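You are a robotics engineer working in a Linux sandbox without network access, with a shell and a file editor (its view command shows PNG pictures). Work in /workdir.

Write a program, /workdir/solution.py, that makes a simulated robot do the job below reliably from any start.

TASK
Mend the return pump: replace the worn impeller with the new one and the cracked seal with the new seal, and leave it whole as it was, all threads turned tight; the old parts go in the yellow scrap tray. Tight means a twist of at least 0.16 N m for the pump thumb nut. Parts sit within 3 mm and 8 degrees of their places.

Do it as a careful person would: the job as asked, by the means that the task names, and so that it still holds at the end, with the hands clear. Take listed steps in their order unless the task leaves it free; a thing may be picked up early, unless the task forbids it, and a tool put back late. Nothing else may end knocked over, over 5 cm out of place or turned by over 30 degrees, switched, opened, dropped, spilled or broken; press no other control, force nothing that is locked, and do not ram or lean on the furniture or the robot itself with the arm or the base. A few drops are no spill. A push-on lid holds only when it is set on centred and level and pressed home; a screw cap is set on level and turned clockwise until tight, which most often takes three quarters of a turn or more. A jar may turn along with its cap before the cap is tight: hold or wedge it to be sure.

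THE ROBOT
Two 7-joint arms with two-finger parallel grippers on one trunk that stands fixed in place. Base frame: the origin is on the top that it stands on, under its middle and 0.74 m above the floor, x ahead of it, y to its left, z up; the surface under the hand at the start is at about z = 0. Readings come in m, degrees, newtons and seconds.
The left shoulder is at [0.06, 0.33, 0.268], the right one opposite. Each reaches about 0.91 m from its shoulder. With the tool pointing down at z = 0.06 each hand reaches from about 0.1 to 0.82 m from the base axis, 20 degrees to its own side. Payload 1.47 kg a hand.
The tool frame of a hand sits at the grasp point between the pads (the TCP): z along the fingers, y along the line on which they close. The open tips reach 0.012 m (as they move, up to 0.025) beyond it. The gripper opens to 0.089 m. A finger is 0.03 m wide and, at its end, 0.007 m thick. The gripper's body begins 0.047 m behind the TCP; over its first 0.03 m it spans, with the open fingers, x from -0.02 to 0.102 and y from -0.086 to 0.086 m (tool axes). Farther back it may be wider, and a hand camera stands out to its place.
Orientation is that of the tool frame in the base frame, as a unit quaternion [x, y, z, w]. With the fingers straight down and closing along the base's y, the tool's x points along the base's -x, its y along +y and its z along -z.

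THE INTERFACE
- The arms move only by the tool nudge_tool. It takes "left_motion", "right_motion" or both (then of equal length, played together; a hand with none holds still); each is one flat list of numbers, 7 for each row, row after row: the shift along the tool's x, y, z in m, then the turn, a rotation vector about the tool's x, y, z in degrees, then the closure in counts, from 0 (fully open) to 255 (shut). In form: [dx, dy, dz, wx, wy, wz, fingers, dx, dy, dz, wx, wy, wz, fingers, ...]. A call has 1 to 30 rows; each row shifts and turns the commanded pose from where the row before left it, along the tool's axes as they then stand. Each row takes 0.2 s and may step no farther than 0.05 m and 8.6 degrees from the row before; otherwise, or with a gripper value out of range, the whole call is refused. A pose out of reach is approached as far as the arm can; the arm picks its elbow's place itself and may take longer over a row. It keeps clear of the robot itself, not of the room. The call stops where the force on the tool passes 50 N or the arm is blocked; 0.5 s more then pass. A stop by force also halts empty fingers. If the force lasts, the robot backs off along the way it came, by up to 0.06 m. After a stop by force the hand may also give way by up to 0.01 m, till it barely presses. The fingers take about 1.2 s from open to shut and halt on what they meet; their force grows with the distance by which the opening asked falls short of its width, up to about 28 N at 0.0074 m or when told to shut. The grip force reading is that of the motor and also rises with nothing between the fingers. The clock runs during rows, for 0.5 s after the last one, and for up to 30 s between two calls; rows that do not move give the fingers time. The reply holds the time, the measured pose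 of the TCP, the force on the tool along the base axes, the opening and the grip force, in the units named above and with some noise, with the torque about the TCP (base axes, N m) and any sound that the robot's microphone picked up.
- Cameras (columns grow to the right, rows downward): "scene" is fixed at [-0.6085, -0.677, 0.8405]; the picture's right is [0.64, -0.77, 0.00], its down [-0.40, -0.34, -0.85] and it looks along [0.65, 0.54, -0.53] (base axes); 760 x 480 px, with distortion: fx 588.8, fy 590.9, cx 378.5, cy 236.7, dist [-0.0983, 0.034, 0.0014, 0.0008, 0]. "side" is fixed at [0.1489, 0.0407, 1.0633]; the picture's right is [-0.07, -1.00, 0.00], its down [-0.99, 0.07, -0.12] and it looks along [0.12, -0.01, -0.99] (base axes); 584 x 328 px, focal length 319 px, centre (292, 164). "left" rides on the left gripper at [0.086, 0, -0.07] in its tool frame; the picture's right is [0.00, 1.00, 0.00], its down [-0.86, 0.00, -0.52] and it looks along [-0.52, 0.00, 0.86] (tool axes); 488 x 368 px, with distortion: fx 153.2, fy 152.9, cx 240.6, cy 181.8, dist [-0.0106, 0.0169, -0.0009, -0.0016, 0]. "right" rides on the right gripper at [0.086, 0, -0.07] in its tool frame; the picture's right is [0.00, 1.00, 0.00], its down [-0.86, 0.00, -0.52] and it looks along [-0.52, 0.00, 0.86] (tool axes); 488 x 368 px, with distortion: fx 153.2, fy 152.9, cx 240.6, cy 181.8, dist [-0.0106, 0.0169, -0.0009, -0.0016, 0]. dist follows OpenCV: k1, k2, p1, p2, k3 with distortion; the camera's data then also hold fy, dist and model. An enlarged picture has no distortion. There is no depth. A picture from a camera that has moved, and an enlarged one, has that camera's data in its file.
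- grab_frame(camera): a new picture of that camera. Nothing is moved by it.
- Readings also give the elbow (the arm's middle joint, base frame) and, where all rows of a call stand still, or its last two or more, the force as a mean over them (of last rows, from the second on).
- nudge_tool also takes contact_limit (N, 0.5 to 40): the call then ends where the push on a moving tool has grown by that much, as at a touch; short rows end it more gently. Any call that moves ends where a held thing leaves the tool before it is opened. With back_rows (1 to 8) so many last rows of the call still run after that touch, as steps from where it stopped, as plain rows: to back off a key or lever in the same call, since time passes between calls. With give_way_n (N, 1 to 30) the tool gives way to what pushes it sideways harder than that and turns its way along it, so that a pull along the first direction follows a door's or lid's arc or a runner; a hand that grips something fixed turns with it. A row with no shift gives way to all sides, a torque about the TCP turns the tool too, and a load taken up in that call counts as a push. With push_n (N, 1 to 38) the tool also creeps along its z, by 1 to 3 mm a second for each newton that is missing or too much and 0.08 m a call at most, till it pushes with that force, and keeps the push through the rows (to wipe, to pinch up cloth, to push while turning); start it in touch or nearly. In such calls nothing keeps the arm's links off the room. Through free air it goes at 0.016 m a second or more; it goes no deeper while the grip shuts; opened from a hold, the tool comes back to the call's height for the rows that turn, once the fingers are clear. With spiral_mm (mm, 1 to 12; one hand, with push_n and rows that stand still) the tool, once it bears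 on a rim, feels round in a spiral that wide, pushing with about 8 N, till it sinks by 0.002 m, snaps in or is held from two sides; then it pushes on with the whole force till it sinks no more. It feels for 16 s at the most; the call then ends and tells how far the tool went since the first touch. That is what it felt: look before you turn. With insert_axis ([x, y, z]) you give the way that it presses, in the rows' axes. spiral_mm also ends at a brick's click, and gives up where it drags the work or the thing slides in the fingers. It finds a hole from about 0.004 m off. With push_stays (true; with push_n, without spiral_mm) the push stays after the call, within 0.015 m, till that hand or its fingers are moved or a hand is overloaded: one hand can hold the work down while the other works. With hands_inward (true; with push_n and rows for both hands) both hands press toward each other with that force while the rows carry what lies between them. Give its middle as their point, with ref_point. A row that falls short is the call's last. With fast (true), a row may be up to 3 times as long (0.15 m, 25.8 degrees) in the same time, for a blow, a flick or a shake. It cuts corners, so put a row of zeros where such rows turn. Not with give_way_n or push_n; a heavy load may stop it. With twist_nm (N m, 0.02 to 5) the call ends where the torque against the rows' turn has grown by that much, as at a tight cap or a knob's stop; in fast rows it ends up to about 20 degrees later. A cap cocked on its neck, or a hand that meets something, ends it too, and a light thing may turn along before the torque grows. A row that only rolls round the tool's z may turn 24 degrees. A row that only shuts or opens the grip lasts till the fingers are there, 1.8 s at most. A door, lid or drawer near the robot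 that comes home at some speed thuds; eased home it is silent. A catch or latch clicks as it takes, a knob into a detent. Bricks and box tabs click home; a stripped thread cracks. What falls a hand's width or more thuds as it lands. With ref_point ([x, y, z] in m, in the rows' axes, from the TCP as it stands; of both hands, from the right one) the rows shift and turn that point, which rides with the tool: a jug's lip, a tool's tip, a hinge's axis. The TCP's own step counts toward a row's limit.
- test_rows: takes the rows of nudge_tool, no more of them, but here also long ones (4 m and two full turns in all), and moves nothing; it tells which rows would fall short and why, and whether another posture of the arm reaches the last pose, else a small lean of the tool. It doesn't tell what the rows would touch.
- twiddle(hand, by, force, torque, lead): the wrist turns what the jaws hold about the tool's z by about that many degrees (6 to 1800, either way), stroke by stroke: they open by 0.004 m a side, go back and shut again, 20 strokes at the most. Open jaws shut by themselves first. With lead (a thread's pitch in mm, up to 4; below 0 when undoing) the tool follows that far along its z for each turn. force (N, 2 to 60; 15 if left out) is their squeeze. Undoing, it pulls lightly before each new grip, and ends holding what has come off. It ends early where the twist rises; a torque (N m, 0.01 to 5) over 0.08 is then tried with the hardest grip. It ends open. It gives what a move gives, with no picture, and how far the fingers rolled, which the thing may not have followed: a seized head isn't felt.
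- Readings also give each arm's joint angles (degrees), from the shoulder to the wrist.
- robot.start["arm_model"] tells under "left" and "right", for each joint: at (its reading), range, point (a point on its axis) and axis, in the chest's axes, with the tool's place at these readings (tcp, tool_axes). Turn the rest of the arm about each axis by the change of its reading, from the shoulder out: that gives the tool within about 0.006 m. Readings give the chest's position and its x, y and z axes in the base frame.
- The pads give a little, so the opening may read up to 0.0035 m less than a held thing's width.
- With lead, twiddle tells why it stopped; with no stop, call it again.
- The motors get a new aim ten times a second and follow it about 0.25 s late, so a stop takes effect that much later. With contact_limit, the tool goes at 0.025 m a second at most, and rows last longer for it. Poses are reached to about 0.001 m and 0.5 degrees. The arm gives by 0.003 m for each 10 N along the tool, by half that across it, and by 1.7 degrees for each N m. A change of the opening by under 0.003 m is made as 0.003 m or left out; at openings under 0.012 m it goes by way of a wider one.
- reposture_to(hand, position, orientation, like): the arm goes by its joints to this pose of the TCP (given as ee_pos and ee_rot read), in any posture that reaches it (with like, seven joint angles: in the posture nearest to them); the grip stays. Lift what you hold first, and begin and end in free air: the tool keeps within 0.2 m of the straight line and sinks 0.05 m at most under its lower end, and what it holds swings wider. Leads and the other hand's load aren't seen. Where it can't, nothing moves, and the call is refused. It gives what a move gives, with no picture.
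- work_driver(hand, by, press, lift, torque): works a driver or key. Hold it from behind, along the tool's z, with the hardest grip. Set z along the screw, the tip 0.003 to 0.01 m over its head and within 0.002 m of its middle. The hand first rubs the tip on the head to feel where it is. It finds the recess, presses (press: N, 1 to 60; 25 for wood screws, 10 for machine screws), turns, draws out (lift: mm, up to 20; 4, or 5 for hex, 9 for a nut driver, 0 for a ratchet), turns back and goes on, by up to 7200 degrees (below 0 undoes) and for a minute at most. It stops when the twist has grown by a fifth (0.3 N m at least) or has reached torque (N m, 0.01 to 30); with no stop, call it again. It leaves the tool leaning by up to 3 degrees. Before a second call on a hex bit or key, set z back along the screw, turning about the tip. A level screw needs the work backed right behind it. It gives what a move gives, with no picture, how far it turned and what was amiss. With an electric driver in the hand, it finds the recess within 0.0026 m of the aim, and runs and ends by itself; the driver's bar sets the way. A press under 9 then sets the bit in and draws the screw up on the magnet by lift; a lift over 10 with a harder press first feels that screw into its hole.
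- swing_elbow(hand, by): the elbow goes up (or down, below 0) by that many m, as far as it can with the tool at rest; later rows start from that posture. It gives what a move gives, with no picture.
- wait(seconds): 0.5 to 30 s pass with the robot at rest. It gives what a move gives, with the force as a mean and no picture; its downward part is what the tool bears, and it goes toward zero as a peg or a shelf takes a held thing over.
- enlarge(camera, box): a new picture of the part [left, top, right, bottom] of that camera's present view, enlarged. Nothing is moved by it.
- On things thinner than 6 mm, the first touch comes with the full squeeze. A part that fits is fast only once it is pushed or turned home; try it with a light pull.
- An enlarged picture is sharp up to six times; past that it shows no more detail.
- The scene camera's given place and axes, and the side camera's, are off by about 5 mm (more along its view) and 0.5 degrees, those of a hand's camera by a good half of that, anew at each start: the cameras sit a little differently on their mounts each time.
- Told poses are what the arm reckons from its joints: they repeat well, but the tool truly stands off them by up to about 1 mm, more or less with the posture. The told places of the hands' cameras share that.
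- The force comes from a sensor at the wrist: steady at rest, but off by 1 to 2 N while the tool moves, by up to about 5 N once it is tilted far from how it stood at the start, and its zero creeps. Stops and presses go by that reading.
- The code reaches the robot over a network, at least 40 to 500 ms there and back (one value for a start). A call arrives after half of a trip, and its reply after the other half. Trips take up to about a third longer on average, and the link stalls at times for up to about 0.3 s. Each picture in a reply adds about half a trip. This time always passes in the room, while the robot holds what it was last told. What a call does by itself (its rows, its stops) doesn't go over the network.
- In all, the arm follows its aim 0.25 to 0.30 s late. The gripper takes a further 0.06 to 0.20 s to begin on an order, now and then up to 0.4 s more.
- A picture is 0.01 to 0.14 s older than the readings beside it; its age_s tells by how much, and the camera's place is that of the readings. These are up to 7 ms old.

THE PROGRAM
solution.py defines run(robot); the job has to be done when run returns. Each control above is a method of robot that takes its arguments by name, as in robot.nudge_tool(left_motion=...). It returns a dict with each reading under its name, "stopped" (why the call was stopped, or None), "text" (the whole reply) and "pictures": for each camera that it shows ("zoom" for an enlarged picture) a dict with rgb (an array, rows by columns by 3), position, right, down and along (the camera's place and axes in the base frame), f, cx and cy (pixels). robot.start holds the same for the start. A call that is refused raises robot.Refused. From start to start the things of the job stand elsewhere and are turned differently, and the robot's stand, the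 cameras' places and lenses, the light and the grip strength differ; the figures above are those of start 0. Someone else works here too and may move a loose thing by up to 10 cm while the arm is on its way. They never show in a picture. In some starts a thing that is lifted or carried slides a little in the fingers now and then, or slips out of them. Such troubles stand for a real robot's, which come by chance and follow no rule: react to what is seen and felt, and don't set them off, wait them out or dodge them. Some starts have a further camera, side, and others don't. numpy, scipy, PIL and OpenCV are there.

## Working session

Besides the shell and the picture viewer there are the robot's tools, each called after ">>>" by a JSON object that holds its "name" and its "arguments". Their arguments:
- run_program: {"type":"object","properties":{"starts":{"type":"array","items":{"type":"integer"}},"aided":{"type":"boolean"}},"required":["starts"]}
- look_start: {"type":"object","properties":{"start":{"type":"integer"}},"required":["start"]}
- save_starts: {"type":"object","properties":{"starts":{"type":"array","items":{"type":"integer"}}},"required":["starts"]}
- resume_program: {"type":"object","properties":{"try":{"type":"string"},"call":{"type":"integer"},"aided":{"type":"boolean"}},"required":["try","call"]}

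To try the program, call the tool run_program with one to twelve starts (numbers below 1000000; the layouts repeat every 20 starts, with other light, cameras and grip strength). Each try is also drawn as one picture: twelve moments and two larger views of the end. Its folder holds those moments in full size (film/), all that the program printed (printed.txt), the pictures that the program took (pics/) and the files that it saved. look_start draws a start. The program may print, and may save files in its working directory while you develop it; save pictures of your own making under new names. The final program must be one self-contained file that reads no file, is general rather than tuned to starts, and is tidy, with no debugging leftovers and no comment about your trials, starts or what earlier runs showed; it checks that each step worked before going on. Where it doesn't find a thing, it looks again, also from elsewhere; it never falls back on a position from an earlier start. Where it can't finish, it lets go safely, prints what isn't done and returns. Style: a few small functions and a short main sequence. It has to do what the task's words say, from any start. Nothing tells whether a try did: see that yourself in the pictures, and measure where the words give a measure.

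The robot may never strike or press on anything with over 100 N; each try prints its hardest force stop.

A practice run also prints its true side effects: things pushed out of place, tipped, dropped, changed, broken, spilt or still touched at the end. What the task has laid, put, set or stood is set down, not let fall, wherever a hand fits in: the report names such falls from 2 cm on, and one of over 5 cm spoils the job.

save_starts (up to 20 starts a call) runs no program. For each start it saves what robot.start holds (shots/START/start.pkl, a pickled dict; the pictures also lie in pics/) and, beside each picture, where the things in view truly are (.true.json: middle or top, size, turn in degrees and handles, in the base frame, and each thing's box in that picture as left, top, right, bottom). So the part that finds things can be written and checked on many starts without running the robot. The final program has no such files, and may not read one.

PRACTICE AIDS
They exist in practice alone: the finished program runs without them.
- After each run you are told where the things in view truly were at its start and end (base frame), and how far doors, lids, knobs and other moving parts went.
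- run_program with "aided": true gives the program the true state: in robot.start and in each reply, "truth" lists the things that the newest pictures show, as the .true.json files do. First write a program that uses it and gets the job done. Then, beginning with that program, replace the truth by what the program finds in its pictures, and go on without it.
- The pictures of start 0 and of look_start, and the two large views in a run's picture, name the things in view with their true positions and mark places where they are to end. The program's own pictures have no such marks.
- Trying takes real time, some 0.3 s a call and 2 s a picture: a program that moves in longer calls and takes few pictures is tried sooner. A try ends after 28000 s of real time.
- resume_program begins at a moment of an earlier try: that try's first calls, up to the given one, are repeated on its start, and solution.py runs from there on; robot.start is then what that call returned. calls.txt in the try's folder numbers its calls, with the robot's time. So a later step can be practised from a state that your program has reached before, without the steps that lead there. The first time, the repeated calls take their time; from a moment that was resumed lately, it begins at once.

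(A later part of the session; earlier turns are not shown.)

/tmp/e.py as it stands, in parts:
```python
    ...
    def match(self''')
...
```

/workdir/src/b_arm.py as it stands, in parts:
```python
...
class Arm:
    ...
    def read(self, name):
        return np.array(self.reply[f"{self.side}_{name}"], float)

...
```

>>> {"name": "run_program", "arguments": {"starts": [100,101,102,103,104,105,106,108,109,113,116,117], "aided": true}}

```text
start 100: the program ran to its end; ended at 1771 s after 972 calls; force stops 0; side effects: none; picture: runs/037_start100/film.png
truly, at the start (base frame, m): new seal middle [0.273, -0.354, 0.02], turned -78.0 degrees; new impeller middle [0.27, -0.054, 0.026], turned -58.0 degrees; pump cover middle [0.197, -0.03, 0.108], turned -90.0 degrees; pump thumb nut middle [0.21, 0.018, 0.118], turned -90.0 degrees; pump thumb nut middle [0.21, -0.078, 0.118], turned -90.0 degrees; svc scrap top [0.188, 0.192, 0.004], turned -54.0 degrees; spares board middle [0.264, -0.315, 0.016], turned -78.0 degrees; pump leaflet middle [0.561, 0.042, 0.133], turned -99.0 degrees; yellow scrap tray middle [0.188, 0.192, 0.015], turned -54.0 degrees
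truly, at the end (base frame, m): new seal middle [0.211, -0.031, 0.081], turned -150.0 degrees; new impeller middle [0.21, -0.03, 0.07], turned -34.0 degrees; pump cover middle [0.198, -0.031, 0.108], turned -90.0 degrees; pump thumb nut middle [0.21, 0.018, 0.118], turned -66.0 degrees; pump thumb nut middle [0.21, -0.078, 0.118], turned -70.0 degrees; worn impeller middle [0.163, 0.225, 0.03], turned -131.0 degrees; cracked seal middle [0.211, 0.164, 0.007], turned -109.0 degrees; svc scrap top [0.188, 0.192, 0.004], turned -54.0 degrees
Trouble: dropped
Trouble: the cover is not in the fingers
Trouble: dropped
Trouble: the new impeller is not in the fingers
The pump is mended.

start 101: the program ran to its end; ended at 1774 s after 910 calls; force stops 0; side effects: none; picture: runs/037_start101/film.png
truly, at the start (base frame, m): new seal middle [0.309, -0.259, 0.02], turned -97.0 degrees; new impeller middle [0.35, 0.09, 0.026], turned 89.0 degrees; pump cover middle [0.197, 0.07, 0.108], turned -90.0 degrees; pump thumb nut middle [0.21, 0.118, 0.118], turned -90.0 degrees; pump thumb nut middle [0.21, 0.022, 0.118], turned -90.0 degrees; svc scrap top [0.276, 0.318, 0.004], turned -128.0 degrees; pump leaflet middle [0.573, -0.006, 0.133], turned -95.0 degrees; yellow scrap tray middle [0.276, 0.318, 0.015], turned -128.0 degrees; spares board middle [0.313, -0.219, 0.016], turned -97.0 degrees
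truly, at the end (base frame, m): new seal middle [0.21, 0.069, 0.081], turned -175.0 degrees; new impeller middle [0.21, 0.07, 0.07], turned 130.0 degrees; pump cover middle [0.197, 0.07, 0.108], turned -90.0 degrees; pump thumb nut middle [0.21, 0.118, 0.118], turned -81.0 degrees; pump thumb nut middle [0.653, 0.142, 0.012], turned 107.0 degrees; worn impeller middle [0.3, 0.356, 0.03], turned -116.0 degrees; cracked seal middle [0.253, 0.292, 0.007], turned -148.0 degrees; svc scrap top [0.275, 0.322, 0.004], turned -128.0 degrees
Trouble: dropped
Trouble: the worn impeller is not in the fingers
Trouble: dropped
Trouble: the cover is not in the fingers
Trouble: the right arm did not get through: stopped in row 3 (right hand): the held thing left the tool; the commanded pose is now the measured one
Trouble: the cover is not in the fingers
Trouble: dropped
Trouble: the thumb nut is not in the fingers
Trouble: the left arm did not get through: stopped in row 4 (left hand): the held thing left the tool; the commanded pose is now the measured one
Trouble: the thumb nut is not in the fingers
Trouble: the left arm did not get through: stopped in row 1 (left hand): the force on the tool changed by as much as was asked; the commanded pose now lies on the row's line, as far along as the tool got
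Trouble: something is in the way of the fingers at the thumb nut
Trouble: the left arm did not get through: stopped in row 1 (left hand): the force on the tool changed by as much as was asked; the commanded pose now lies on the row's line, as far along as the tool got
Trouble: something is in the way over the thumb nut
Trouble: something is in the way over the thumb nut
Trouble: something is in the way over the thumb nut
Not done: screw the second nut on, tighten the first nut, tighten the second nut, tighten the first nut, tighten the second nut, measure, measure

start 102: the program ran to its end; ended at 1836 s after 1292 calls; force stops 0; side effects: svc impeller old was dropped, not set down; worn impeller was let fall 13 cm into its place; picture: runs/037_start102/film.png
truly, at the start (base frame, m): new seal middle [0.204, -0.356, 0.02], turned -111.0 degrees; new impeller middle [0.12, -0.129, 0.026], turned 123.0 degrees; pump cover middle [0.097, -0.03, 0.108], turned -90.0 degrees; pump thumb nut middle [0.11, 0.018, 0.118], turned -90.0 degrees; pump thumb nut middle [0.11, -0.078, 0.118], turned -90.0 degrees; svc scrap top [0.214, 0.275, 0.004], turned -87.0 degrees; pump leaflet middle [0.451, -0.098, 0.133], turned -96.0 degrees; spares board middle [0.218, -0.319, 0.016], turned -111.0 degrees
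truly, at the end (base frame, m): new seal middle [0.11, -0.029, 0.081], turned -158.0 degrees; new impeller middle [0.11, -0.03, 0.07], turned -53.0 degrees; pump cover middle [0.097, -0.031, 0.108], turned -90.0 degrees; pump thumb nut middle [0.11, 0.018, 0.118], turned -74.0 degrees; pump thumb nut middle [0.105, -0.256, 0.011], turned -52.0 degrees; worn impeller middle [0.179, 0.265, 0.028], turned -127.0 degrees; cracked seal middle [0.217, 0.238, 0.007], turned -60.0 degrees; svc scrap top [0.213, 0.275, 0.004], turned -86.0 degrees; spares board middle [0.218, -0.32, 0.016], turned -111.0 degrees; pump leaflet middle [0.451, -0.098, 0.133], turned -96.0 degrees
Trouble: dropped
Trouble: the worn impeller is not in the fingers
Trouble: the left arm did not get through: stopped in row 4 (left hand): the held thing left the tool; the commanded pose is now the measured one
Trouble: the new impeller is not in the fingers
Trouble: dropped
Trouble: the new impeller is not in the fingers
Trouble: the left arm did not get through: it fell short
Trouble: the new impeller does not stand up
Trouble: the left arm did not get through: stopped in row 3 (left hand): the held thing left the tool; the commanded pose is now the measured one
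Trouble: the new impeller is not in the fingers
Trouble: dropped
Trouble: the thumb nut is not in the fingers
Trouble: neither arm has a way to move the thumb nut
Trouble: neither arm has a way to move the thumb nut
Trouble: neither arm has a way to move the thumb nut
Trouble: the left arm did not get through: stopped in row 5 (left hand): the arm was blocked (hand on something outside); the commanded pose is now the measured one
Trouble: the left arm did not get through: it fell short
Trouble: the right arm did not get through: it fell short
Trouble: the right arm did not get through: it fell short
Trouble: the right arm did not get through: it fell short
Trouble: the right arm did not get through: it fell short
Trouble: the right arm did not get through: it fell short
Not done: screw the second nut on, tighten the first nut, tighten the second nut, tighten the first nut, tighten the second nut, measure, measure

start 103: the program ran to its end; ended at 1546 s after 716 calls; force stops 0; side effects: none; picture: runs/037_start103/film.png
truly, at the start (base frame, m): new seal middle [0.331, -0.176, 0.02], turned -94.0 degrees; new impeller middle [0.195, -0.223, 0.026], turned 57.0 degrees; pump cover middle [0.197, 0.07, 0.108], turned -90.0 degrees; pump thumb nut middle [0.21, 0.118, 0.118], turned -90.0 degrees; pump thumb nut middle [0.21, 0.022, 0.118], turned -90.0 degrees; svc scrap top [0.393, 0.332, 0.004], turned -100.0 degrees; yellow scrap tray middle [0.393, 0.332, 0.015], turned -100.0 degrees; spares board middle [0.333, -0.136, 0.016], turned -94.0 degrees; pump leaflet middle [0.584, -0.003, 0.133], turned -102.0 degrees
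truly, at the end (base frame, m): new seal middle [0.21, 0.071, 0.081], turned -8.0 degrees; new impeller middle [0.21, 0.07, 0.07], turned 72.0 degrees; pump cover middle [0.198, 0.07, 0.108], turned -90.0 degrees; pump thumb nut middle [0.21, 0.118, 0.118], turned -97.0 degrees; pump thumb nut middle [0.21, 0.022, 0.118], turned -64.0 degrees; worn impeller middle [0.407, 0.369, 0.03], turned 30.0 degrees; cracked seal middle [0.388, 0.296, 0.007], turned 60.0 degrees; svc scrap top [0.393, 0.332, 0.004], turned -99.0 degrees
Trouble: dropped
Trouble: the cover is not in the fingers
The pump is mended.

start 104: the program ran to its end; ended at 703 s after 473 calls; force stops 0; side effects: svc seal old was dropped, not set down; cracked seal was let fall 16 cm into its place; picture: runs/037_start104/film.png
truly, at the start (base frame, m): new seal middle [0.189, -0.268, 0.02], turned -117.0 degrees; new impeller middle [0.236, 0.048, 0.026], turned 102.0 degrees; pump cover middle [0.147, 0.07, 0.108], turned -90.0 degrees; pump thumb nut middle [0.16, 0.118, 0.118], turned -90.0 degrees; pump thumb nut middle [0.16, 0.022, 0.118], turned -90.0 degrees; svc scrap top [0.221, 0.317, 0.004], turned -69.0 degrees; pump leaflet middle [0.476, 0.083, 0.133], turned -87.0 degrees; yellow scrap tray middle [0.221, 0.317, 0.015], turned -69.0 degrees; spares board middle [0.207, -0.232, 0.016], turned -117.0 degrees
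truly, at the end (base frame, m): new seal middle [0.189, -0.268, 0.02], turned -117.0 degrees; new impeller middle [0.236, 0.048, 0.026], turned 102.0 degrees; pump cover middle [0.298, -0.056, 0.025], turned 0.0 degrees; pump thumb nut middle [0.242, 0.184, 0.009], turned 168.0 degrees; pump thumb nut middle [0.322, 0.076, 0.009], turned -123.0 degrees; worn impeller middle [0.207, 0.358, 0.03], turned -161.0 degrees; cracked seal middle [0.037, 0.163, 0.003], turned 57.0 degrees; svc scrap top [0.221, 0.317, 0.004], turned -69.0 degrees
Trouble: dropped
Trouble: the thumb nut is not in the fingers
Trouble: dropped
Trouble: the cracked seal is not in the fingers
Trouble: neither arm has a way to move the cracked seal
Trouble: neither arm has a way to move the cracked seal
Trouble: neither arm has a way to move the cracked seal
Trouble: neither arm has a way to move the cracked seal
Trouble: neither arm has a way to move the cracked seal
Trouble: neither arm has a way to move the cracked seal
Trouble: neither arm has a way to move the cracked seal
Not done: scrap the cracked seal, fit the new seal, fit the new impeller, fit the cover, screw the first nut on, screw the second nut on, tighten the first nut, tighten the second nut, tighten the first nut, tighten the second nut, measure, measure

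start 105: the program ran to its end; ended at 1511 s after 953 calls; force stops 0; side effects: svc impeller old was dropped, not set down; worn impeller was let fall 7 cm into its place; picture: runs/037_start105/film.png
truly, at the start (base frame, m): new seal middle [0.211, -0.133, 0.02], turned -64.0 degrees; new impeller middle [0.199, -0.278, 0.026], turned 124.0 degrees; pump cover middle [0.147, 0.12, 0.108], turned -90.0 degrees; pump thumb nut middle [0.16, 0.168, 0.118], turned -90.0 degrees; pump thumb nut middle [0.16, 0.072, 0.118], turned -90.0 degrees; svc scrap top [0.276, 0.325, 0.004], turned -101.0 degrees; pump leaflet middle [0.499, -0.001, 0.133], turned -100.0 degrees; yellow scrap tray middle [0.276, 0.325, 0.015], turned -101.0 degrees; spares board middle [0.193, -0.097, 0.016], turned -64.0 degrees
truly, at the end (base frame, m): new seal middle [0.211, -0.133, 0.02], turned -64.0 degrees; new impeller middle [0.199, -0.278, 0.026], turned 124.0 degrees; pump cover middle [0.307, 0.032, 0.025], turned 2.0 degrees; pump thumb nut middle [0.314, 0.152, 0.009], turned -160.0 degrees; pump thumb nut middle [0.259, 0.193, 0.009], turned 168.0 degrees; svc scrap top [0.276, 0.325, 0.004], turned -101.0 degrees
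Trouble: dropped
Trouble: the worn impeller is not in the fingers
Trouble: the worn impeller is nowhere to be seen
Trouble: the worn impeller is nowhere to be seen
Trouble: the worn impeller is nowhere to be seen
Trouble: the worn impeller is nowhere to be seen
Trouble: the worn impeller is nowhere to be seen
Trouble: the worn impeller is nowhere to be seen
Trouble: the worn impeller is not in the fingers
Not done: scrap the worn impeller, scrap the cracked seal, fit the new seal, fit the new impeller, fit the cover, screw the first nut on, screw the second nut on, tighten the first nut, tighten the second nut, tighten the first nut, tighten the second nut, measure, measure

start 106: the program ran to its end; ended at 1438 s after 781 calls; force stops 0; side effects: svc impeller old was dropped, not set down; worn impeller was let fall 14 cm into its place; picture: runs/037_start106/film.png
truly, at the start (base frame, m): new seal middle [0.217, -0.411, 0.02], turned -108.0 degrees; new impeller middle [0.363, -0.215, 0.026], turned 171.0 degrees; pump cover middle [0.197, -0.08, 0.108], turned -90.0 degrees; pump thumb nut middle [0.21, -0.032, 0.118], turned -90.0 degrees; pump thumb nut middle [0.21, -0.128, 0.118], turned -90.0 degrees; svc scrap top [0.279, 0.197, 0.004], turned -70.0 degrees; spares board middle [0.229, -0.373, 0.016], turned -108.0 degrees; pump leaflet middle [0.584, -0.142, 0.133], turned -87.0 degrees
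truly, at the end (base frame, m): new seal middle [0.211, -0.081, 0.081], turned 175.0 degrees; new impeller middle [0.21, -0.08, 0.07], turned -159.0 degrees; pump cover middle [0.465, -0.126, 0.021], turned -161.0 degrees; pump thumb nut middle [0.3, 0.049, 0.009], turned -134.0 degrees; pump thumb nut middle [0.489, -0.366, 0.009], turned 43.0 degrees; worn impeller middle [0.266, 0.189, 0.02], turned -50.0 degrees; cracked seal middle [0.295, 0.161, 0.007], turned -95.0 degrees; svc scrap top [0.279, 0.197, 0.004], turned -70.0 degrees
Trouble: dropped
Trouble: the thumb nut is not in the fingers
Trouble: dropped
Trouble: the thumb nut is not in the fingers
Trouble: dropped
Trouble: the worn impeller is not in the fingers
Trouble: the right arm did not get through: stopped in row 2 (right hand): the held thing left the tool; the commanded pose is now the measured one
Trouble: dropped
Trouble: the cover is not in the fingers
Trouble: something is in the way over the cover
Trouble: something is in the way over the cover
Trouble: something is in the way over the cover
Trouble: something is in the way over the cover
Trouble: something is in the way over the cover
Trouble: something is in the way over the cover
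Trouble: something is in the way over the cover
Not done: fit the cover, screw the first nut on, screw the second nut on, tighten the first nut, tighten the second nut, tighten the first nut, tighten the second nut, measure, measure

start 108: the program ran to its end; ended at 1660 s after 733 calls; force stops 0; side effects: none; picture: runs/037_start108/film.png
truly, at the start (base frame, m): new seal middle [0.265, -0.296, 0.02], turned -70.0 degrees; new impeller middle [0.275, -0.44, 0.026], turned 136.0 degrees; pump cover middle [0.147, -0.08, 0.108], turned -90.0 degrees; pump thumb nut middle [0.16, -0.032, 0.118], turned -90.0 degrees; pump thumb nut middle [0.16, -0.128, 0.118], turned -90.0 degrees; svc scrap top [0.217, 0.097, 0.004], turned -102.0 degrees; pump leaflet middle [0.452, -0.002, 0.133], turned -85.0 degrees; spares board middle [0.251, -0.258, 0.016], turned -70.0 degrees; yellow scrap tray middle [0.217, 0.097, 0.015], turned -102.0 degrees
truly, at the end (base frame, m): new seal middle [0.265, -0.296, 0.02], turned -70.0 degrees; new impeller middle [0.275, -0.44, 0.026], turned 136.0 degrees; pump cover middle [0.334, -0.125, 0.035], turned 57.0 degrees; pump thumb nut middle [0.32, -0.198, 0.012], turned 127.0 degrees; pump thumb nut middle [0.307, 0.007, 0.009], turned 124.0 degrees; worn impeller middle [0.16, -0.08, 0.07], turned -90.0 degrees; cracked seal middle [0.16, -0.08, 0.081], turned -90.0 degrees; svc scrap top [0.217, 0.097, 0.004], turned -102.0 degrees
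Trouble: dropped
Trouble: the cover is not in the fingers
Trouble: the right arm did not get through: stopped in row 5 (right hand): the force on the tool changed by as much as was asked; the commanded pose now lies on the row's line, as far along as the tool got
Trouble: something is in the way over the cover
Trouble: something is in the way of the fingers at the cover
Trouble: something is in the way over the cover
Trouble: something is in the way over the cover
Trouble: something is in the way over the cover
Trouble: something is in the way over the cover
Not done: take the cover off, scrap the worn impeller, scrap the cracked seal, fit the new seal, fit the new impeller, fit the cover, screw the first nut on, screw the second nut on, tighten the first nut, tighten the second nut, tighten the first nut, tighten the second nut, measure, measure

start 109: the program ran to its end; ended at 2062 s after 1107 calls; force stops 0; side effects: none; picture: runs/037_start109/film.png
truly, at the start (base frame, m): new seal middle [0.27, -0.22, 0.02], turned -90.0 degrees; new impeller middle [0.164, -0.138, 0.026], turned 73.0 degrees; pump cover middle [0.147, 0.07, 0.108], turned -90.0 degrees; pump thumb nut middle [0.16, 0.118, 0.118], turned -90.0 degrees; pump thumb nut middle [0.16, 0.022, 0.118], turned -90.0 degrees; cracked seal middle [0.16, 0.07, 0.081], turned -90.0 degrees; svc scrap top [0.259, 0.341, 0.004], turned -130.0 degrees; pump leaflet middle [0.467, -0.06, 0.133], turned -82.0 degrees; spares board middle [0.27, -0.18, 0.016], turned -90.0 degrees; yellow scrap tray middle [0.259, 0.341, 0.015], turned -130.0 degrees
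truly, at the end (base frame, m): new seal middle [0.16, 0.069, 0.081], turned -166.0 degrees; new impeller middle [0.16, 0.069, 0.07], turned 51.0 degrees; pump cover middle [0.147, 0.071, 0.108], turned -90.0 degrees; pump thumb nut middle [0.16, 0.118, 0.118], turned 27.0 degrees; pump thumb nut middle [0.16, 0.022, 0.118], turned -169.0 degrees; worn impeller middle [0.283, 0.357, 0.02], turned -127.0 degrees; cracked seal middle [0.237, 0.312, 0.007], turned -135.0 degrees; svc scrap top [0.259, 0.341, 0.004], turned -130.0 degrees
Trouble: the right arm did not get through: stopped in row 18 (right hand): the held thing left the tool; the commanded pose is now the measured one
Trouble: the thumb nut is not in the fingers
Trouble: dropped
Trouble: the cover is not in the fingers
Trouble: dropped
Trouble: the new seal is not in the fingers
Trouble: there is no bare place for the new seal
Trouble: there is no bare place for the new seal
Trouble: the left arm did not get through: stopped in row 7 (left hand): the held thing left the tool; the commanded pose is now the measured one
Trouble: the new impeller is not in the fingers
Trouble: something is in the way of the fingers at the thumb nut
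The pump is mended.

start 113: the program ran to its end; ended at 2039 s after 986 calls; force stops 0; side effects: svc cover on the floor; picture: runs/037_start113/film.png
truly, at the start (base frame, m): new seal middle [0.359, -0.09, 0.02], turned -151.0 degrees; new impeller middle [0.456, -0.121, 0.015], turned -131.0 degrees; pump cover middle [0.57, 0.103, 0.108], turned 180.0 degrees; pump thumb nut middle [0.618, 0.09, 0.118], turned 180.0 degrees; pump thumb nut middle [0.522, 0.09, 0.118], turned 180.0 degrees; svc scrap top [0.808, 0.067, 0.004], turned 149.0 degrees; spares board middle [0.394, -0.07, 0.016], turned -151.0 degrees; pump leaflet middle [0.651, -0.27, 0.133], turned -178.0 degrees
truly, at the end (base frame, m): new seal middle [0.569, 0.09, 0.081], turned -95.0 degrees; new impeller middle [0.57, 0.089, 0.07], turned 67.0 degrees; pump cover middle [0.555, 0.313, -0.721], turned -88.0 degrees; pump thumb nut middle [0.423, 0.308, 0.012], turned 1.0 degrees; pump thumb nut middle [0.418, 0.063, 0.009], turned 81.0 degrees; worn impeller middle [0.825, 0.053, 0.02], turned 152.0 degrees; cracked seal middle [0.772, 0.088, 0.007], turned 100.0 degrees; svc scrap top [0.808, 0.067, 0.004], turned 149.0 degrees
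Trouble: the new impeller is not to be seen where it was
Trouble: dropped
Trouble: the cover is not in the fingers
Trouble: the cover is not in the fingers
Trouble: the cover is not in the fingers
Trouble: the cover is nowhere to be seen
Trouble: the cover is nowhere to be seen
Trouble: the cover is nowhere to be seen
Trouble: the cover is nowhere to be seen
Trouble: the cover is nowhere to be seen
Not done: fit the cover, screw the first nut on, screw the second nut on, tighten the first nut, tighten the second nut, tighten the first nut, tighten the second nut, measure, measure

start 116: the program ran to its end; ended at 1672 s after 871 calls; force stops 0; side effects: svc seal old was dropped, not set down; cracked seal was let fall 14 cm into its place; picture: runs/037_start116/film.png
truly, at the start (base frame, m): new seal middle [0.313, -0.153, 0.02], turned -94.0 degrees; new impeller middle [0.375, -0.252, 0.026], turned 33.0 degrees; pump cover middle [0.197, 0.07, 0.108], turned -90.0 degrees; pump thumb nut middle [0.21, 0.118, 0.118], turned -90.0 degrees; pump thumb nut middle [0.21, 0.022, 0.118], turned -90.0 degrees; svc scrap top [0.28, 0.259, 0.004], turned -61.0 degrees; pump leaflet middle [0.537, 0.199, 0.133], turned -105.0 degrees; yellow scrap tray middle [0.28, 0.259, 0.015], turned -61.0 degrees; spares board middle [0.316, -0.113, 0.016], turned -94.0 degrees
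truly, at the end (base frame, m): new seal middle [0.418, -0.051, 0.003], turned 92.0 degrees; new impeller middle [0.375, -0.252, 0.026], turned 33.0 degrees; pump cover middle [0.344, 0.087, 0.025], turned -117.0 degrees; pump thumb nut middle [0.419, -0.198, 0.009], turned -37.0 degrees; pump thumb nut middle [0.322, 0.016, 0.009], turned -148.0 degrees; worn impeller middle [0.267, 0.306, 0.03], turned -105.0 degrees; cracked seal middle [0.294, 0.269, 0.007], turned -119.0 degrees; svc scrap top [0.281, 0.266, 0.004], turned -62.0 degrees
Trouble: dropped
Trouble: the thumb nut is not in the fingers
Trouble: the thumb nut is not in the fingers
Trouble: dropped
Trouble: the cover is not in the fingers
Trouble: dropped
Trouble: the cracked seal is not in the fingers
Trouble: the right arm did not get through: stopped in row 6 (right hand): the held thing left the tool; the commanded pose is now the measured one
Trouble: the new seal is not in the fingers
Trouble: there is no bare place for the new seal
Trouble: there is no bare place for the new seal
Trouble: something is in the way of the fingers at the new seal
Trouble: something is in the way of the fingers at the new seal
Trouble: something is in the way of the fingers at the new seal
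Trouble: dropped
Trouble: the new seal is not in the fingers
Trouble: the right arm did not get through: stopped in row 3 (right hand): the held thing left the tool; the commanded pose is now the measured one
Trouble: something is in the way of the fingers at the new seal
Not done: fit the new seal, fit the new impeller, fit the cover, screw the first nut on, screw the second nut on, tighten the first nut, tighten the second nut, tighten the first nut, tighten the second nut, measure, measure

start 117: the program ran to its end; ended at 2780 s after 1467 calls; force stops 0; side effects: svc impeller old was dropped, not set down; worn impeller was let fall 14 cm into its place; picture: runs/037_start117/film.png
truly, at the start (base frame, m): new seal middle [0.144, -0.224, 0.02], turned -101.0 degrees; new impeller middle [0.347, -0.237, 0.026], turned -84.0 degrees; pump cover middle [0.147, 0.07, 0.108], turned -90.0 degrees; pump thumb nut middle [0.16, 0.118, 0.118], turned -90.0 degrees; pump thumb nut middle [0.16, 0.022, 0.118], turned -90.0 degrees; cracked seal middle [0.16, 0.07, 0.081], turned -90.0 degrees; svc scrap top [0.217, 0.325, 0.004], turned -73.0 degrees; pump leaflet middle [0.487, 0.09, 0.133], turned -106.0 degrees; yellow scrap tray middle [0.217, 0.325, 0.015], turned -73.0 degrees; spares board middle [0.151, -0.185, 0.016], turned -101.0 degrees
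truly, at the end (base frame, m): new seal middle [0.16, 0.07, 0.081], turned -165.0 degrees; new impeller middle [0.16, 0.07, 0.07], turned -107.0 degrees; pump cover middle [0.206, 0.197, 0.041], turned -149.0 degrees; pump thumb nut middle [0.254, -0.005, 0.009], turned -135.0 degrees; pump thumb nut middle [0.227, -0.057, 0.009], turned -158.0 degrees; worn impeller middle [0.234, 0.305, 0.019], turned -83.0 degrees; cracked seal middle [0.225, 0.288, 0.02], turned -31.0 degrees; svc scrap top [0.217, 0.325, 0.004], turned -73.0 degrees
Trouble: dropped
Trouble: the worn impeller is not in the fingers
Trouble: there is no bare place for the cracked seal
Trouble: dropped
Trouble: the new seal is not in the fingers
Trouble: the new impeller is not in the fingers
Trouble: dropped
Trouble: the new impeller is not in the fingers
Trouble: the right arm did not get through: stopped in row 9 (right hand): the held thing left the tool; the commanded pose is now the measured one
Trouble: the new impeller is not in the fingers
Trouble: dropped
Trouble: the cover is not in the fingers
Trouble: the cover is nowhere to be seen
Trouble: the cover is nowhere to be seen
Trouble: the cover is nowhere to be seen
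Trouble: the cover is nowhere to be seen
Trouble: the cover is nowhere to be seen
Trouble: the cover is nowhere to be seen
Trouble: the cover is nowhere to be seen
Not done: fit the cover, screw the first nut on, screw the second nut on, tighten the first nut, tighten the second nut, tighten the first nut, tighten the second nut, measure, measure
```

```bash
cd /workdir; grep -H MEASURE runs/037*/log.txt | sed 's/log.txt.*0.3://'; grep -h "# wall" runs/037*/log.txt | tr '\n' ' '; cat > lg <<'E'
#!/bin/bash
# lg run from-pattern [lines]: notes and the truth that stood at each
awk -v pat="$2" '/^   T /{k=$2 $3; last[k]=$0; next} /^#/{ if (!on && $0 ~ pat) on=1; if (on) print NR": "$0 }' runs/$1/log.txt | grep -v "# tray\|# star\|# STEP" | cut -c1-${4:-210} | head -${3:-40}
E
chmod +x lg; for r in 101 102; do echo == $r; ./lg 037_start$r "screw the second" 45; done
```

```text
runs/037_start100/ [-57, -24, -11, -3, 2, 3]
runs/037_start100/ [-49, -22, -20, -15, -13, -5]
runs/037_start103/ [-49, -29, -22, -23, -24, -2]
runs/037_start103/ [-32, -24, -8, -8, -9, -9]
runs/037_start109/ [-44, -20, -18, -17, -15, -8]
runs/037_start109/ [-55, -22, -23, -18, -5, -5]
# wall 2047 # wall 1815 # wall 1994 # wall 1779 # wall 710 # wall 1504 # wall 1596 # wall 2082 # wall 2285 # wall 2346 # wall 1728 # wall 3007 == 101
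909: # plan thumb nut right 2.7 tests 2 [([0.313, 0.174, 0.031], 18, 0, 0, 0.05), ([0.209, 0.021, 0.14], -23, 0, 0, 1.72)]
913: # sight thumb nut 0.03 [-0.4  0.   0. ]
916: # sight thumb nut 0.03 [-0.1  0.1  0. ]
933: # FORCED DROP thumb nut [0.274 0.116 0.2  ]
940: # TROUBLE dropped
956: # fit thumb nut guess [0.248 0.078 0.008] 3 score 0.37 [0.249 0.101 0.015] 98
982: # fit thumb nut guess [0.462 0.268 0.02 ] 3 score 0.55 [0.467 0.27  0.015] 89
986: # plan thumb nut left 5.61 tests 2 [([0.458, 0.286, 0.026], 91, 60, 89, 0.94), ([0.415, 0.133, 0.027], 61, 29, 0, 0.42)]
1003: # TROUBLE the left arm did not get through: stopped in row 4 (left hand): the held thing left the tool; the commanded pose is now the measured one
1023: # fit thumb nut guess [0.458 0.287 0.008] 3 score 0.00 [0.464 0.285 0.022] 96
1049: # fit thumb nut guess [0.314 0.396 0.008] 3 score 0.44 [0.317 0.391 0.014] 96
1054: # plan thumb nut left 19.79 tests 2 [([0.325, 0.401, 0.029], -31, 15, 96, 11.04), ([0.37, 0.18, 0.028], 105, 60, 21, 0.15)]
1063: # TROUBLE the left arm did not get through: stopped in row 1 (left hand): the force on the tool changed by as much as was asked; the commanded pose now lies on the row's line, as far along as the tool got
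1073: # plan thumb nut left 22.57 tests 2 [([0.323, 0.398, 0.032], -40, 0, 96, 10.49), ([0.37, 0.179, 0.028], 105, 60, 36, 0.14)]
1083: # TROUBLE something is in the way of the fingers at the thumb nut
1103: # fit thumb nut guess [0.317 0.391 0.014] 3 score 0.44 [0.308 0.399 0.013] 95
1108: # plan thumb nut left 20.34 tests 2 [([0.316, 0.41, 0.029], -29, 15, 95, 11.63), ([0.37, 0.18, 0.028], 105, 60, 20, 0.14)]
1117: # TROUBLE the left arm did not get through: stopped in row 1 (left hand): the force on the tool changed by as much as was asked; the commanded pose now lies on the row's line, as far along as the tool got
1127: # plan thumb nut left 22.93 tests 2 [([0.321, 0.401, 0.035], -52, 30, 95, 10.7), ([0.374, 0.184, 0.031], 105, 60, 36, 0.05)]
1135: # TROUBLE something is in the way over the thumb nut
1153: # fit thumb nut guess [0.308 0.399 0.013] 3 score 0.44 [0.305 0.403 0.011] 95
1158: # plan thumb nut left 22.98 tests 2 [([0.31, 0.41, 0.029], -36, 0, 95, 10.86), ([0.37, 0.179, 0.028], 105, 60, 35, 0.14)]
1166: # TROUBLE something is in the way over the thumb nut
1184: # fit thumb nut guess [0.305 0.403 0.011] 3 score 0.44 [0.306 0.403 0.013] 94
1189: # plan thumb nut left 22.47 tests 2 [([0.319, 0.404, 0.035], -53, 30, 94, 10.52), ([0.373, 0.184, 0.031], 105, 60, 35, 0.06)]
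1197: # TROUBLE something is in the way over the thumb nut
1204: # wall 1815
== 102
1348: # plan thumb nut left 2.39 tests 2 [([0.187, -0.175, 0.031], -1, 0, 0, 0.05), ([0.11, -0.078, 0.14], 7, 0, 0, 1.72)]
1352: # sight thumb nut 0.03 [-0.3 -0.4  0. ]
1355: # sight thumb nut 0.03 [-0.1  0.4  0. ]
1370: # FORCED DROP thumb nut [ 0.151 -0.13   0.2  ]
1377: # TROUBLE dropped
1393: # fit thumb nut guess [ 0.128 -0.1    0.008] 3 score 0.29 [ 0.106 -0.081  0.01 ] 67
1427: # fit thumb nut guess [ 0.106 -0.252  0.02 ] 3 score 0.65 [ 0.104 -0.257  0.01 ] 51
1475: # TROUBLE neither arm has a way to move the thumb nut
1523: # TROUBLE neither arm has a way to move the thumb nut
1571: # TROUBLE neither arm has a way to move the thumb nut
1617: # plan thumb nut left 24.44 tests 38 [([0.104, -0.241, 0.026], 3, 60, 51, 7.18), ([0.162, -0.186, 0.028], 65, 60, 51, 1.64)]
1621: # TROUBLE the left arm did not get through: stopped in row 5 (left hand): the arm was blocked (hand on something outside); the commanded pose is now the measured one
1627: # TROUBLE the left arm did not get through: it fell short
1636: # plan thumb nut right 15.94 tests 3 [([0.112, -0.258, 0.038], -28, 37, 51, 3.38), ([0.154, -0.196, 0.04], 14, 30, 47, 0.0)]
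1640: # TROUBLE the right arm did not get through: it fell short
1644: # TROUBLE the right arm did not get through: it fell short
1647: # TROUBLE the right arm did not get through: it fell short
1650: # TROUBLE the right arm did not get through: it fell short
1653: # TROUBLE the right arm did not get through: it fell short
1654: # wall 1994
```

```bash
cd /workdir; cat > lg <<'E'
#!/usr/bin/env python3
"""lg run from-pattern [lines]: notes, with the true places at each fit"""
import sys,re
on=False; last={}; out=[]
for n,l in enumerate(open(f'/workdir/runs/{sys.argv[1]}/log.txt'),1):
    l=l.rstrip()
    m=re.match(r'   T (.*?) (\[.*)',l)
    if m:
        k=m[1].replace('pump ',''); last[k]=(last.get(k,[])+[m[2].replace(', ',' ')])[-(2 if 'nut' in k else 1):]; continue
    if not l.startswith('#'): continue
    on=on or bool(re.search(sys.argv[2],l))
    if not on or re.match('# (tray|star|STEP)',l): continue
    l=l[2:].replace('; the commanded pose is now the measured one','').replace('the force on the tool changed by as much as was asked; the commanded pose now lies on the row\'s line, as far along as the tool got','CONTACT').replace('did not get through: ','').replace(', ',' ')
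    l=re.sub(r' +',' ',l).replace('0.','.')
    m=re.match(r'fit (.*?) guess',l)
    if m: l+=' TRUE '+' '.join(last.get(m[1],[])).replace('0.','.')
    out.append(f'{n}: {l}')
print('\n'.join(out[:int(sys.argv[3]) if len(sys.argv)>3 else 30]))
E
for a in "104 DROP.cracked 8" "105 DROP 14" "106 DROP.cover 14" "108 DROP 16" "113 DROP 14" "116 plan.new.seal 40" "117 DROP.cover 9"; do set -- $a; echo == $1; ./lg 037_start$1 $2 $3; done
```

```text
== 104
503: FORCED DROP cracked seal [.176 .19 .2 ]
507: TROUBLE dropped
519: in tray cracked seal .0
537: fit cracked seal guess [.216 .277 .002] 3 score .57 [.247 .246 .024] 98 TRUE [.037 .163 .003] 57.0 0
538: TROUBLE neither arm has a way to move the cracked seal
548: in tray cracked seal .0
549: TROUBLE neither arm has a way to move the cracked seal
558: in tray cracked seal .0
== 105
320: FORCED DROP worn impeller [.16 .119 .2 ]
325: TROUBLE dropped
337: in tray worn impeller .0
350: fit worn impeller guess [.205 .201 .026] 3 score .31 [.185 .167 .02 ] 94 TRUE [.175 .124 .092] -81.0 73
377: fit worn impeller guess [.27 .156 .035] 3 score .28 [.266 .187 .027] 161 TRUE [.175 .124 .092] -81.0 73
427: fit worn impeller guess [.16 .119 .101] 3 score .46 [.162 .122 .086] 154 TRUE [.175 .124 .092] -81.0 73
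428: TROUBLE the worn impeller is nowhere to be seen
439: in tray worn impeller .0
452: fit worn impeller guess [.205 .201 .026] 3 score .32 [.185 .167 .021] 94 TRUE [.175 .124 .092] -81.0 73
484: fit worn impeller guess [.714 .336 .008] 3 score .32 [.726 .362 .028] 131 TRUE [.175 .124 .092] -81.0 73
503: fit worn impeller guess [.674 .32 .035] 3 score .33 [.655 .326 .048] 52 TRUE [.175 .124 .092] -81.0 73
536: fit worn impeller guess [.16 .119 .101] 3 score .46 [.163 .122 .086] 154 TRUE [.175 .124 .092] -81.0 73
537: TROUBLE the worn impeller is nowhere to be seen
548: in tray worn impeller .0
== 106
771: FORCED DROP cover [ .257 -.075 .23 ]
777: TROUBLE dropped
793: fit cover guess [ .257 -.075 .025] 3 score .44 [ .225 -.081 .056] 179 TRUE [.467 -.131 .021] -154.0 141
821: fit cover guess [ .438 -.14 .008] 3 score .56 [ .468 -.131 .021] 142 TRUE [.467 -.131 .021] -154.0 141
826: plan cover left 29.21 tests 2 [([.417 -.159 .034] 70 23 142 .49) ([.37 -.154 .031] 65 30 131 .2)]
832: TROUBLE something is in the way over the cover
850: fit cover guess [ .468 -.131 .021] 3 score .56 [ .468 -.131 .021] 142 TRUE [.467 -.13 .021] -155.0 141
855: plan cover left 29.14 tests 2 [([.417 -.158 .034] 70 23 142 .49) ([.37 -.154 .032] 65 30 131 .16)]
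860: TROUBLE something is in the way over the cover
878: fit cover guess [ .468 -.131 .021] 3 score .56 [ .467 -.13 .02 ] 142 TRUE [.467 -.13 .021] -155.0 141
883: plan cover left 29.08 tests 2 [([.416 -.156 .034] 71 23 142 .5) ([.37 -.153 .032] 65 30 131 .17)]
889: TROUBLE something is in the way over the cover
908: fit cover guess [ .467 -.13 .02 ] 3 score .56 [ .467 -.129 .02 ] 142 TRUE [.466 -.129 .021] -157.0 141
913: plan cover left 29.12 tests 2 [([.415 -.154 .034] 73 23 142 .48) ([.37 -.154 .032] 65 30 131 .16)]
== 108
272: FORCED DROP cover [ .269 -.188 .229]
276: TROUBLE dropped
292: fit cover guess [ .269 -.188 .025] 3 score .32 [ .245 -.196 .028] 86 TRUE [.332 -.124 .034] 44.0 121
321: fit cover guess [ .33 -.124 .008] 3 score .39 [ .332 -.123 .034] 122 TRUE [.332 -.124 .034] 44.0 121
333: fit cover guess [ .306 -.18 .008] 3 score .31 [ .291 -.21 .03 ] 105 TRUE [.332 -.124 .034] 44.0 121
345: fit cover guess [ .306 -.076 .035] 3 score .29 [ .333 -.053 .044] 93 TRUE [.332 -.124 .034] 44.0 121
357: fit cover guess [ .16 -.08 .114] 3 score .35 [ .172 -.082 .068] 171 TRUE [.332 -.124 .034] 44.0 121
363: plan cover right 24.15 tests 2 [([.324 -.104 .03] -62 30 122 13.06) ([.391 -.301 .064] -111 60 32 .0)]
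369: TROUBLE the right arm stopped in row 5 (right hand): CONTACT
378: plan cover right 24.15 tests 2 [([.324 -.104 .03] -62 30 122 13.06) ([.391 -.301 .064] -111 60 32 .0)]
387: TROUBLE something is in the way over the cover
406: fit cover guess [ .332 -.123 .034] 3 score .40 [ .331 -.121 .033] 123 TRUE [.33 -.121 .035] 53.0 121
432: fit cover guess [ .33 -.12 .008] 3 score .40 [ .33 -.12 .037] 119 TRUE [.33 -.121 .035] 53.0 121
444: fit cover guess [ .322 -.18 .008] 3 score .30 [ .297 -.215 .038] 105 TRUE [.33 -.121 .035] 53.0 121
457: fit cover guess [ .362 -.076 .035] 3 score .30 [ .345 -.111 .04 ] 109 TRUE [.33 -.121 .035] 53.0 121
470: fit cover guess [ .16 -.08 .114] 3 score .31 [ .173 -.078 .083] 23 TRUE [.33 -.121 .035] 53.0 121
== 113
685: FORCED DROP cover [.577 .251 .23 ]
692: TROUBLE dropped
709: fit cover guess [.577 .251 .025] 3 score .19 [.55 .276 .049] 63 TRUE [.544 .306 .034] -114.0 121
736: fit cover guess [.542 .32 .008] 3 score .45 [.544 .306 .035] 121 TRUE [.544 .306 .034] -114.0 121
741: plan cover left 9.98 tests 2 [([.566 .308 .03] 6 30 121 .25) ([.571 .311 .065] -53 60 31 .0)]
752: TROUBLE the cover is not in the fingers
769: fit cover guess [.544 .306 .035] 3 score .37 [.509 .333 .041] 121 TRUE [.515 .341 .034] -156.0 121
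796: fit cover guess [.494 .332 .008] 3 score .51 [.514 .34 .035] 121 TRUE [.515 .341 .034] -156.0 121
801: plan cover left 1.26 tests 2 [([.532 .327 .03] 42 30 121 .48) ([.571 .311 .065] -53 60 31 .0)]
811: TROUBLE the cover is not in the fingers
828: fit cover guess [.514 .34 .035] 3 score .17 [.545 .331 .037] 127 TRUE [.555 .313 -.721] -88.0 136
855: fit cover guess [.426 .304 .008] 3 score .18 [.405 .329 .041] 126 TRUE [.555 .313 -.721] -88.0 136
868: fit cover guess [.39 .264 .035] 3 score .09 [.414 .286 .048] 106 TRUE [.555 .313 -.721] -88.0 136
881: fit cover guess [.758 .052 .035] 3 score .33 [.784 .055 .026] 102 TRUE [.555 .313 -.721] -88.0 136
== 116
738: plan new seal right 2.87 tests 2 [([.314 -.128 .044] 43 7 0 .0) ([.187 .07 .104] -13 7 0 1.55)]
742: sight new seal .03 [ .2 -1.5 -.5]
745: sight new seal .03 [-.1 -.7 -.4]
761: TROUBLE the right arm stopped in row 6 (right hand): the held thing left the tool
779: fit new seal guess [ .256 -.038 .002] 3 score .37 [ .229 -.024 .028] 69 TRUE [.275 -.096 .019] 96.0 43
806: fit new seal guess [ .274 -.096 .008] 3 score .84 [ .276 -.096 .019] 44 TRUE [.275 -.096 .019] 96.0 43
811: plan new seal left 4.53 tests 2 [([.291 -.092 .057] 22 0 44 .0) ([.265 -.063 .038] 22 29 18 .06)]
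838: set down .0237
839: TROUBLE there is no bare place for the new seal
850: set down .0237
871: fit new seal guess [ .265 -.064 .002] 3 score .95 [ .262 -.054 .001] 0 TRUE [.262 -.054 .003] 103.0 0
877: plan new seal right 2.7 tests 2 [([.284 -.063 .024] -22 7 0 .4) ([.234 .07 .104] -27 7 0 1.55)]
881: sight new seal .03 [ .9 -.5 2.1]
884: sight new seal .03 [-.1 -.2 -.4]
888: TROUBLE something is in the way of the fingers at the new seal
906: fit new seal guess [ .263 -.054 .003] 3 score .95 [ .262 -.054 .001] 179 TRUE [.262 -.054 .003] 103.0 0
912: plan new seal right 2.69 tests 2 [([.277 -.072 .024] 5 7 0 .38) ([.234 .063 .104] -13 7 0 1.55)]
916: sight new seal .03 [ 1. -.2 1.9]
919: sight new seal .03 [ . -.2 -.4]
923: TROUBLE something is in the way of the fingers at the new seal
941: fit new seal guess [ .263 -.054 .002] 3 score .95 [ .262 -.054 .001] 179 TRUE [.262 -.054 .003] 103.0 0
946: plan new seal left .49 tests 2 [([.283 -.047 .026] 12 0 0 .2) ([.255 -.058 .027] 12 0 0 .14)]
955: TROUBLE something is in the way of the fingers at the new seal
972: fit new seal guess [ .262 -.054 .001] 3 score .95 [ .262 -.054 .001] 0 TRUE [.262 -.054 .003] 103.0 0
977: plan new seal left .49 tests 2 [([.275 -.036 .026] -22 0 0 .2) ([.25 -.048 .028] -18 0 0 .14)]
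996: FORCED DROP new seal [ .262 -.042 .2 ]
1001: TROUBLE dropped
1017: fit new seal guess [ .25 -.049 .002] 3 score .37 [ .223 -.026 .031] 113 TRUE [.417 -.053 .003] 94.0 0
1045: fit new seal guess [ .414 -.052 .008] 3 score .94 [ .418 -.054 .001] 179 TRUE [.417 -.053 .003] 94.0 0
1049: plan new seal right 3.25 tests 2 [([.412 -.077 .024] 47 7 0 .39) ([.234 .07 .104] -27 7 0 1.55)]
1055: sight new seal .03 [-.3 .4 2.3]
1058: sight new seal .03 [ . -.4 -.1]
1067: TROUBLE the right arm stopped in row 3 (right hand): the held thing left the tool
1084: fit new seal guess [ .418 -.054 .003] 3 score .94 [ .42 -.052 . ] 2 TRUE [.418 -.051 .003] 92.0 0
1088: plan new seal right 3.42 tests 2 [([.404 -.07 .024] 77 7 0 .42) ([.235 .07 .104] -28 7 0 1.55)]
1092: sight new seal .03 [.4 .3 2.7]
1095: sight new seal .03 [-.8 -.1 -.3]
1100: TROUBLE something is in the way of the fingers at the new seal
1107: wall 1728
== 117
1026: FORCED DROP cover [.201 .088 .23 ]
1032: TROUBLE dropped
1048: fit cover guess [.201 .089 .025] 3 score .43 [.175 .07 .056] 177 TRUE [.206 .197 .041] -149.0 90
1075: fit cover guess [.334 .092 .008] 3 score .30 [.342 .068 .044] 85 TRUE [.206 .197 .041] -149.0 90
1101: fit cover guess [.81 .444 .008] 2 score .22 [.82 .438 .035] 59 TRUE [.206 .197 .041] -149.0 90
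1127: fit cover guess [.762 .42 .035] 2 score .30 [.729 .437 .04 ] 69 TRUE [.206 .197 .041] -149.0 90
1139: fit cover guess [.161 .07 .114] 3 score .35 [.142 .064 .072] 158 TRUE [.206 .197 .041] -149.0 90
1140: TROUBLE the cover is nowhere to be seen
1155: fit cover guess [.201 .089 .025] 3 score .44 [.175 .07 .056] 179 TRUE [.206 .197 .041] -149.0 90
```

```bash
cd /workdir; cat > drops.py <<'E'
import sys,re,glob,numpy as np
for run in sys.argv[1:]:
    L=open(run+'/log.txt').read().split('\n'); name=None
    for i,l in enumerate(L):
        if ' nud ' in l: pos=re.search(r'\[.*?\]',l)[0]; 
        m=re.match(r'# plan (.*?) (left|right)',l)
        if m: name=m[1]; t0=None
        if 'FORCED DROP' in l or ('nud' in l and 'held thing left' in l and not any('FORCED' in x for x in L[max(0,i-3):i])) or ('TROUBLE' in l and 'held thing left' in l and 'held thing left' not in ''.join(L[i-6:i])):
            T=[]; 
            for x in L[i+1:i+70]:
                if x.startswith('# plan') or x.startswith('# STEP scrap the cr') : break
                if x.startswith('   T') and name in x: T.append(x[x.index('['):])
            print(run[5:],'F' if 'FORCED' in l else 'n',name,[round(float(v),2) for v in pos[1:-1].split(',')],'->',T[-1] if T else None)
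E
python3 drops.py runs/037* runs/036* runs/032* | sed 's/, / /g; s/0\././g'
```

```text
037_start100 F cover [.24 -.02 .23] -> [.379 -.044 .025] -29.0 0
037_start100 F new impeller [.27 -.05 .2] -> [.274 -.084 .016] -21.0 76
037_start101 F worn impeller [.24 .18 .2] -> [.248 .193 .026] -99.0 0
037_start101 F cover [.25 .05 .23] -> [.352 .211 .019] 118.0 136
037_start101 n cover [.4 .22 .11] -> [.405 .207 .025] 4.0 0
037_start101 F thumb nut [.27 .12 .2] -> [.467 .271 .012] -15.0 90
037_start101 n thumb nut [.46 .29 .18] -> [.653 .142 .012] 107.0 0
037_start102 F worn impeller [.2 .26 .2] -> [.179 .264 .028] -12.0 44
037_start102 n new impeller [.12 -.13 .16] -> [.148 -.15 .016] 85.0 76
037_start102 F new impeller [.13 -.12 .2] -> [.129 -.221 .026] -52.0 180
037_start102 n new impeller [.31 .07 .11] -> [.305 .07 .026] -97.0 0
037_start102 F thumb nut [.15 -.13 .2] -> [.105 -.256 .011] -52.0 51
037_start103 F cover [.35 .07 .2] -> [.349 .006 .025] -46.0 0
037_start104 F thumb nut [.2 .06 .2] -> [.22 .169 .012] 151.0 90
037_start104 F cracked seal [.18 .19 .2] -> None
037_start105 F worn impeller [.16 .12 .2] -> [.175 .124 .092] -81.0 73
037_start106 F thumb nut [.23 -.16 .2] -> [.489 -.366 .009] 43.0 0
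037_start106 F thumb nut [.25 .01 .2] -> [.291 .077 .012] 128.0 90
037_start106 F worn impeller [.26 .16 .2] -> [.268 .186 .02] -5.0 76
037_start106 n cracked seal [.23 -.07 .11] -> None
037_start106 F cover [.26 -.07 .23] -> [.467 -.131 .021] -154.0 141
037_start108 n cover [.27 -.19 .2] -> [.332 -.124 .034] 44.0 121
037_start108 F cover [.27 -.19 .23] -> None
037_start109 n thumb nut [.17 .21 .2] -> [.266 -.023 .009] -166.0 0
037_start109 F cover [.16 .07 .23] -> [.327 .082 .025] -115.0 150
037_start109 F new seal [.28 -.19 .2] -> [.251 -.177 .027] -91.0 40
037_start109 n new impeller [.16 -.01 .2] -> [.135 -.045 .016] 92.0 76
037_start113 F cover [.58 .25 .23] -> [.544 .306 .034] -114.0 121
037_start116 F thumb nut [.21 .13 .2] -> [.21 .022 .118] -9.0 0
037_start116 F cover [.24 .08 .23] -> [.365 .155 .019] -93.0 136
037_start116 F cracked seal [.27 .22 .2] -> [.294 .269 .007] -119.0 0
037_start116 n new seal [.26 -.04 .2] -> [.275 -.096 .019] 96.0 43
037_start116 F new seal [.26 -.04 .2] -> [.417 -.053 .003] 94.0 0
037_start116 n new seal [.41 -.08 .03] -> [.418 -.051 .003] 92.0 0
037_start117 F worn impeller [.19 .26 .2] -> [.23 .303 .02] -89.0 76
037_start117 n cracked seal [.22 .27 .05] -> [.225 .288 .02] -31.0 33
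037_start117 F new seal [.17 -.06 .2] -> [.705 -.341 .003] 6.0 180
037_start117 F new impeller [.38 -.27 .2] -> [.372 -.256 .026] -107.0 0
037_start117 n new impeller [.26 -.08 .34] -> [.3 -.138 .016] -103.0 76
037_start117 F cover [.2 .09 .23] -> [.206 .197 .041] -149.0 90
036_start14 n cracked seal [.14 .08 .11] -> [.16 .069 .081] -93.0 0
036_start14 n new seal [.17 .08 .2] -> [.409 -.195 .003] 112.0 0
036_start17 n thumb nut [.27 .13 .2] -> [.311 .063 .009] -162.0 0
036_start17 n cover [.5 -.27 .2] -> [.623 -.189 .019] -6.0 136
036_start17 n cover [.62 -.2 .03] -> [.672 -.17 .019] -74.0 136
036_start3 n cover [.43 -.31 .11] -> [.453 -.293 .025] -76.0 0
032_start10 n thumb nut [.36 -.02 .08] -> [.334 .053 .009] -162.0 0
032_start12 n cracked seal [.23 -.07 .11] -> None
032_start13 n cracked seal [.57 .11 .11] -> [.57 .09 .081] 177.0 0
032_start15 n thumb nut [.36 .18 .14] -> [.346 .112 .009] 157.0 0
032_start15 n thumb nut [.23 -.02 .09] -> [.247 -.089 .012] 99.0 90
032_start3 n thumb nut [.31 .1 .2] -> [.415 .235 .011] 113.0 51
```

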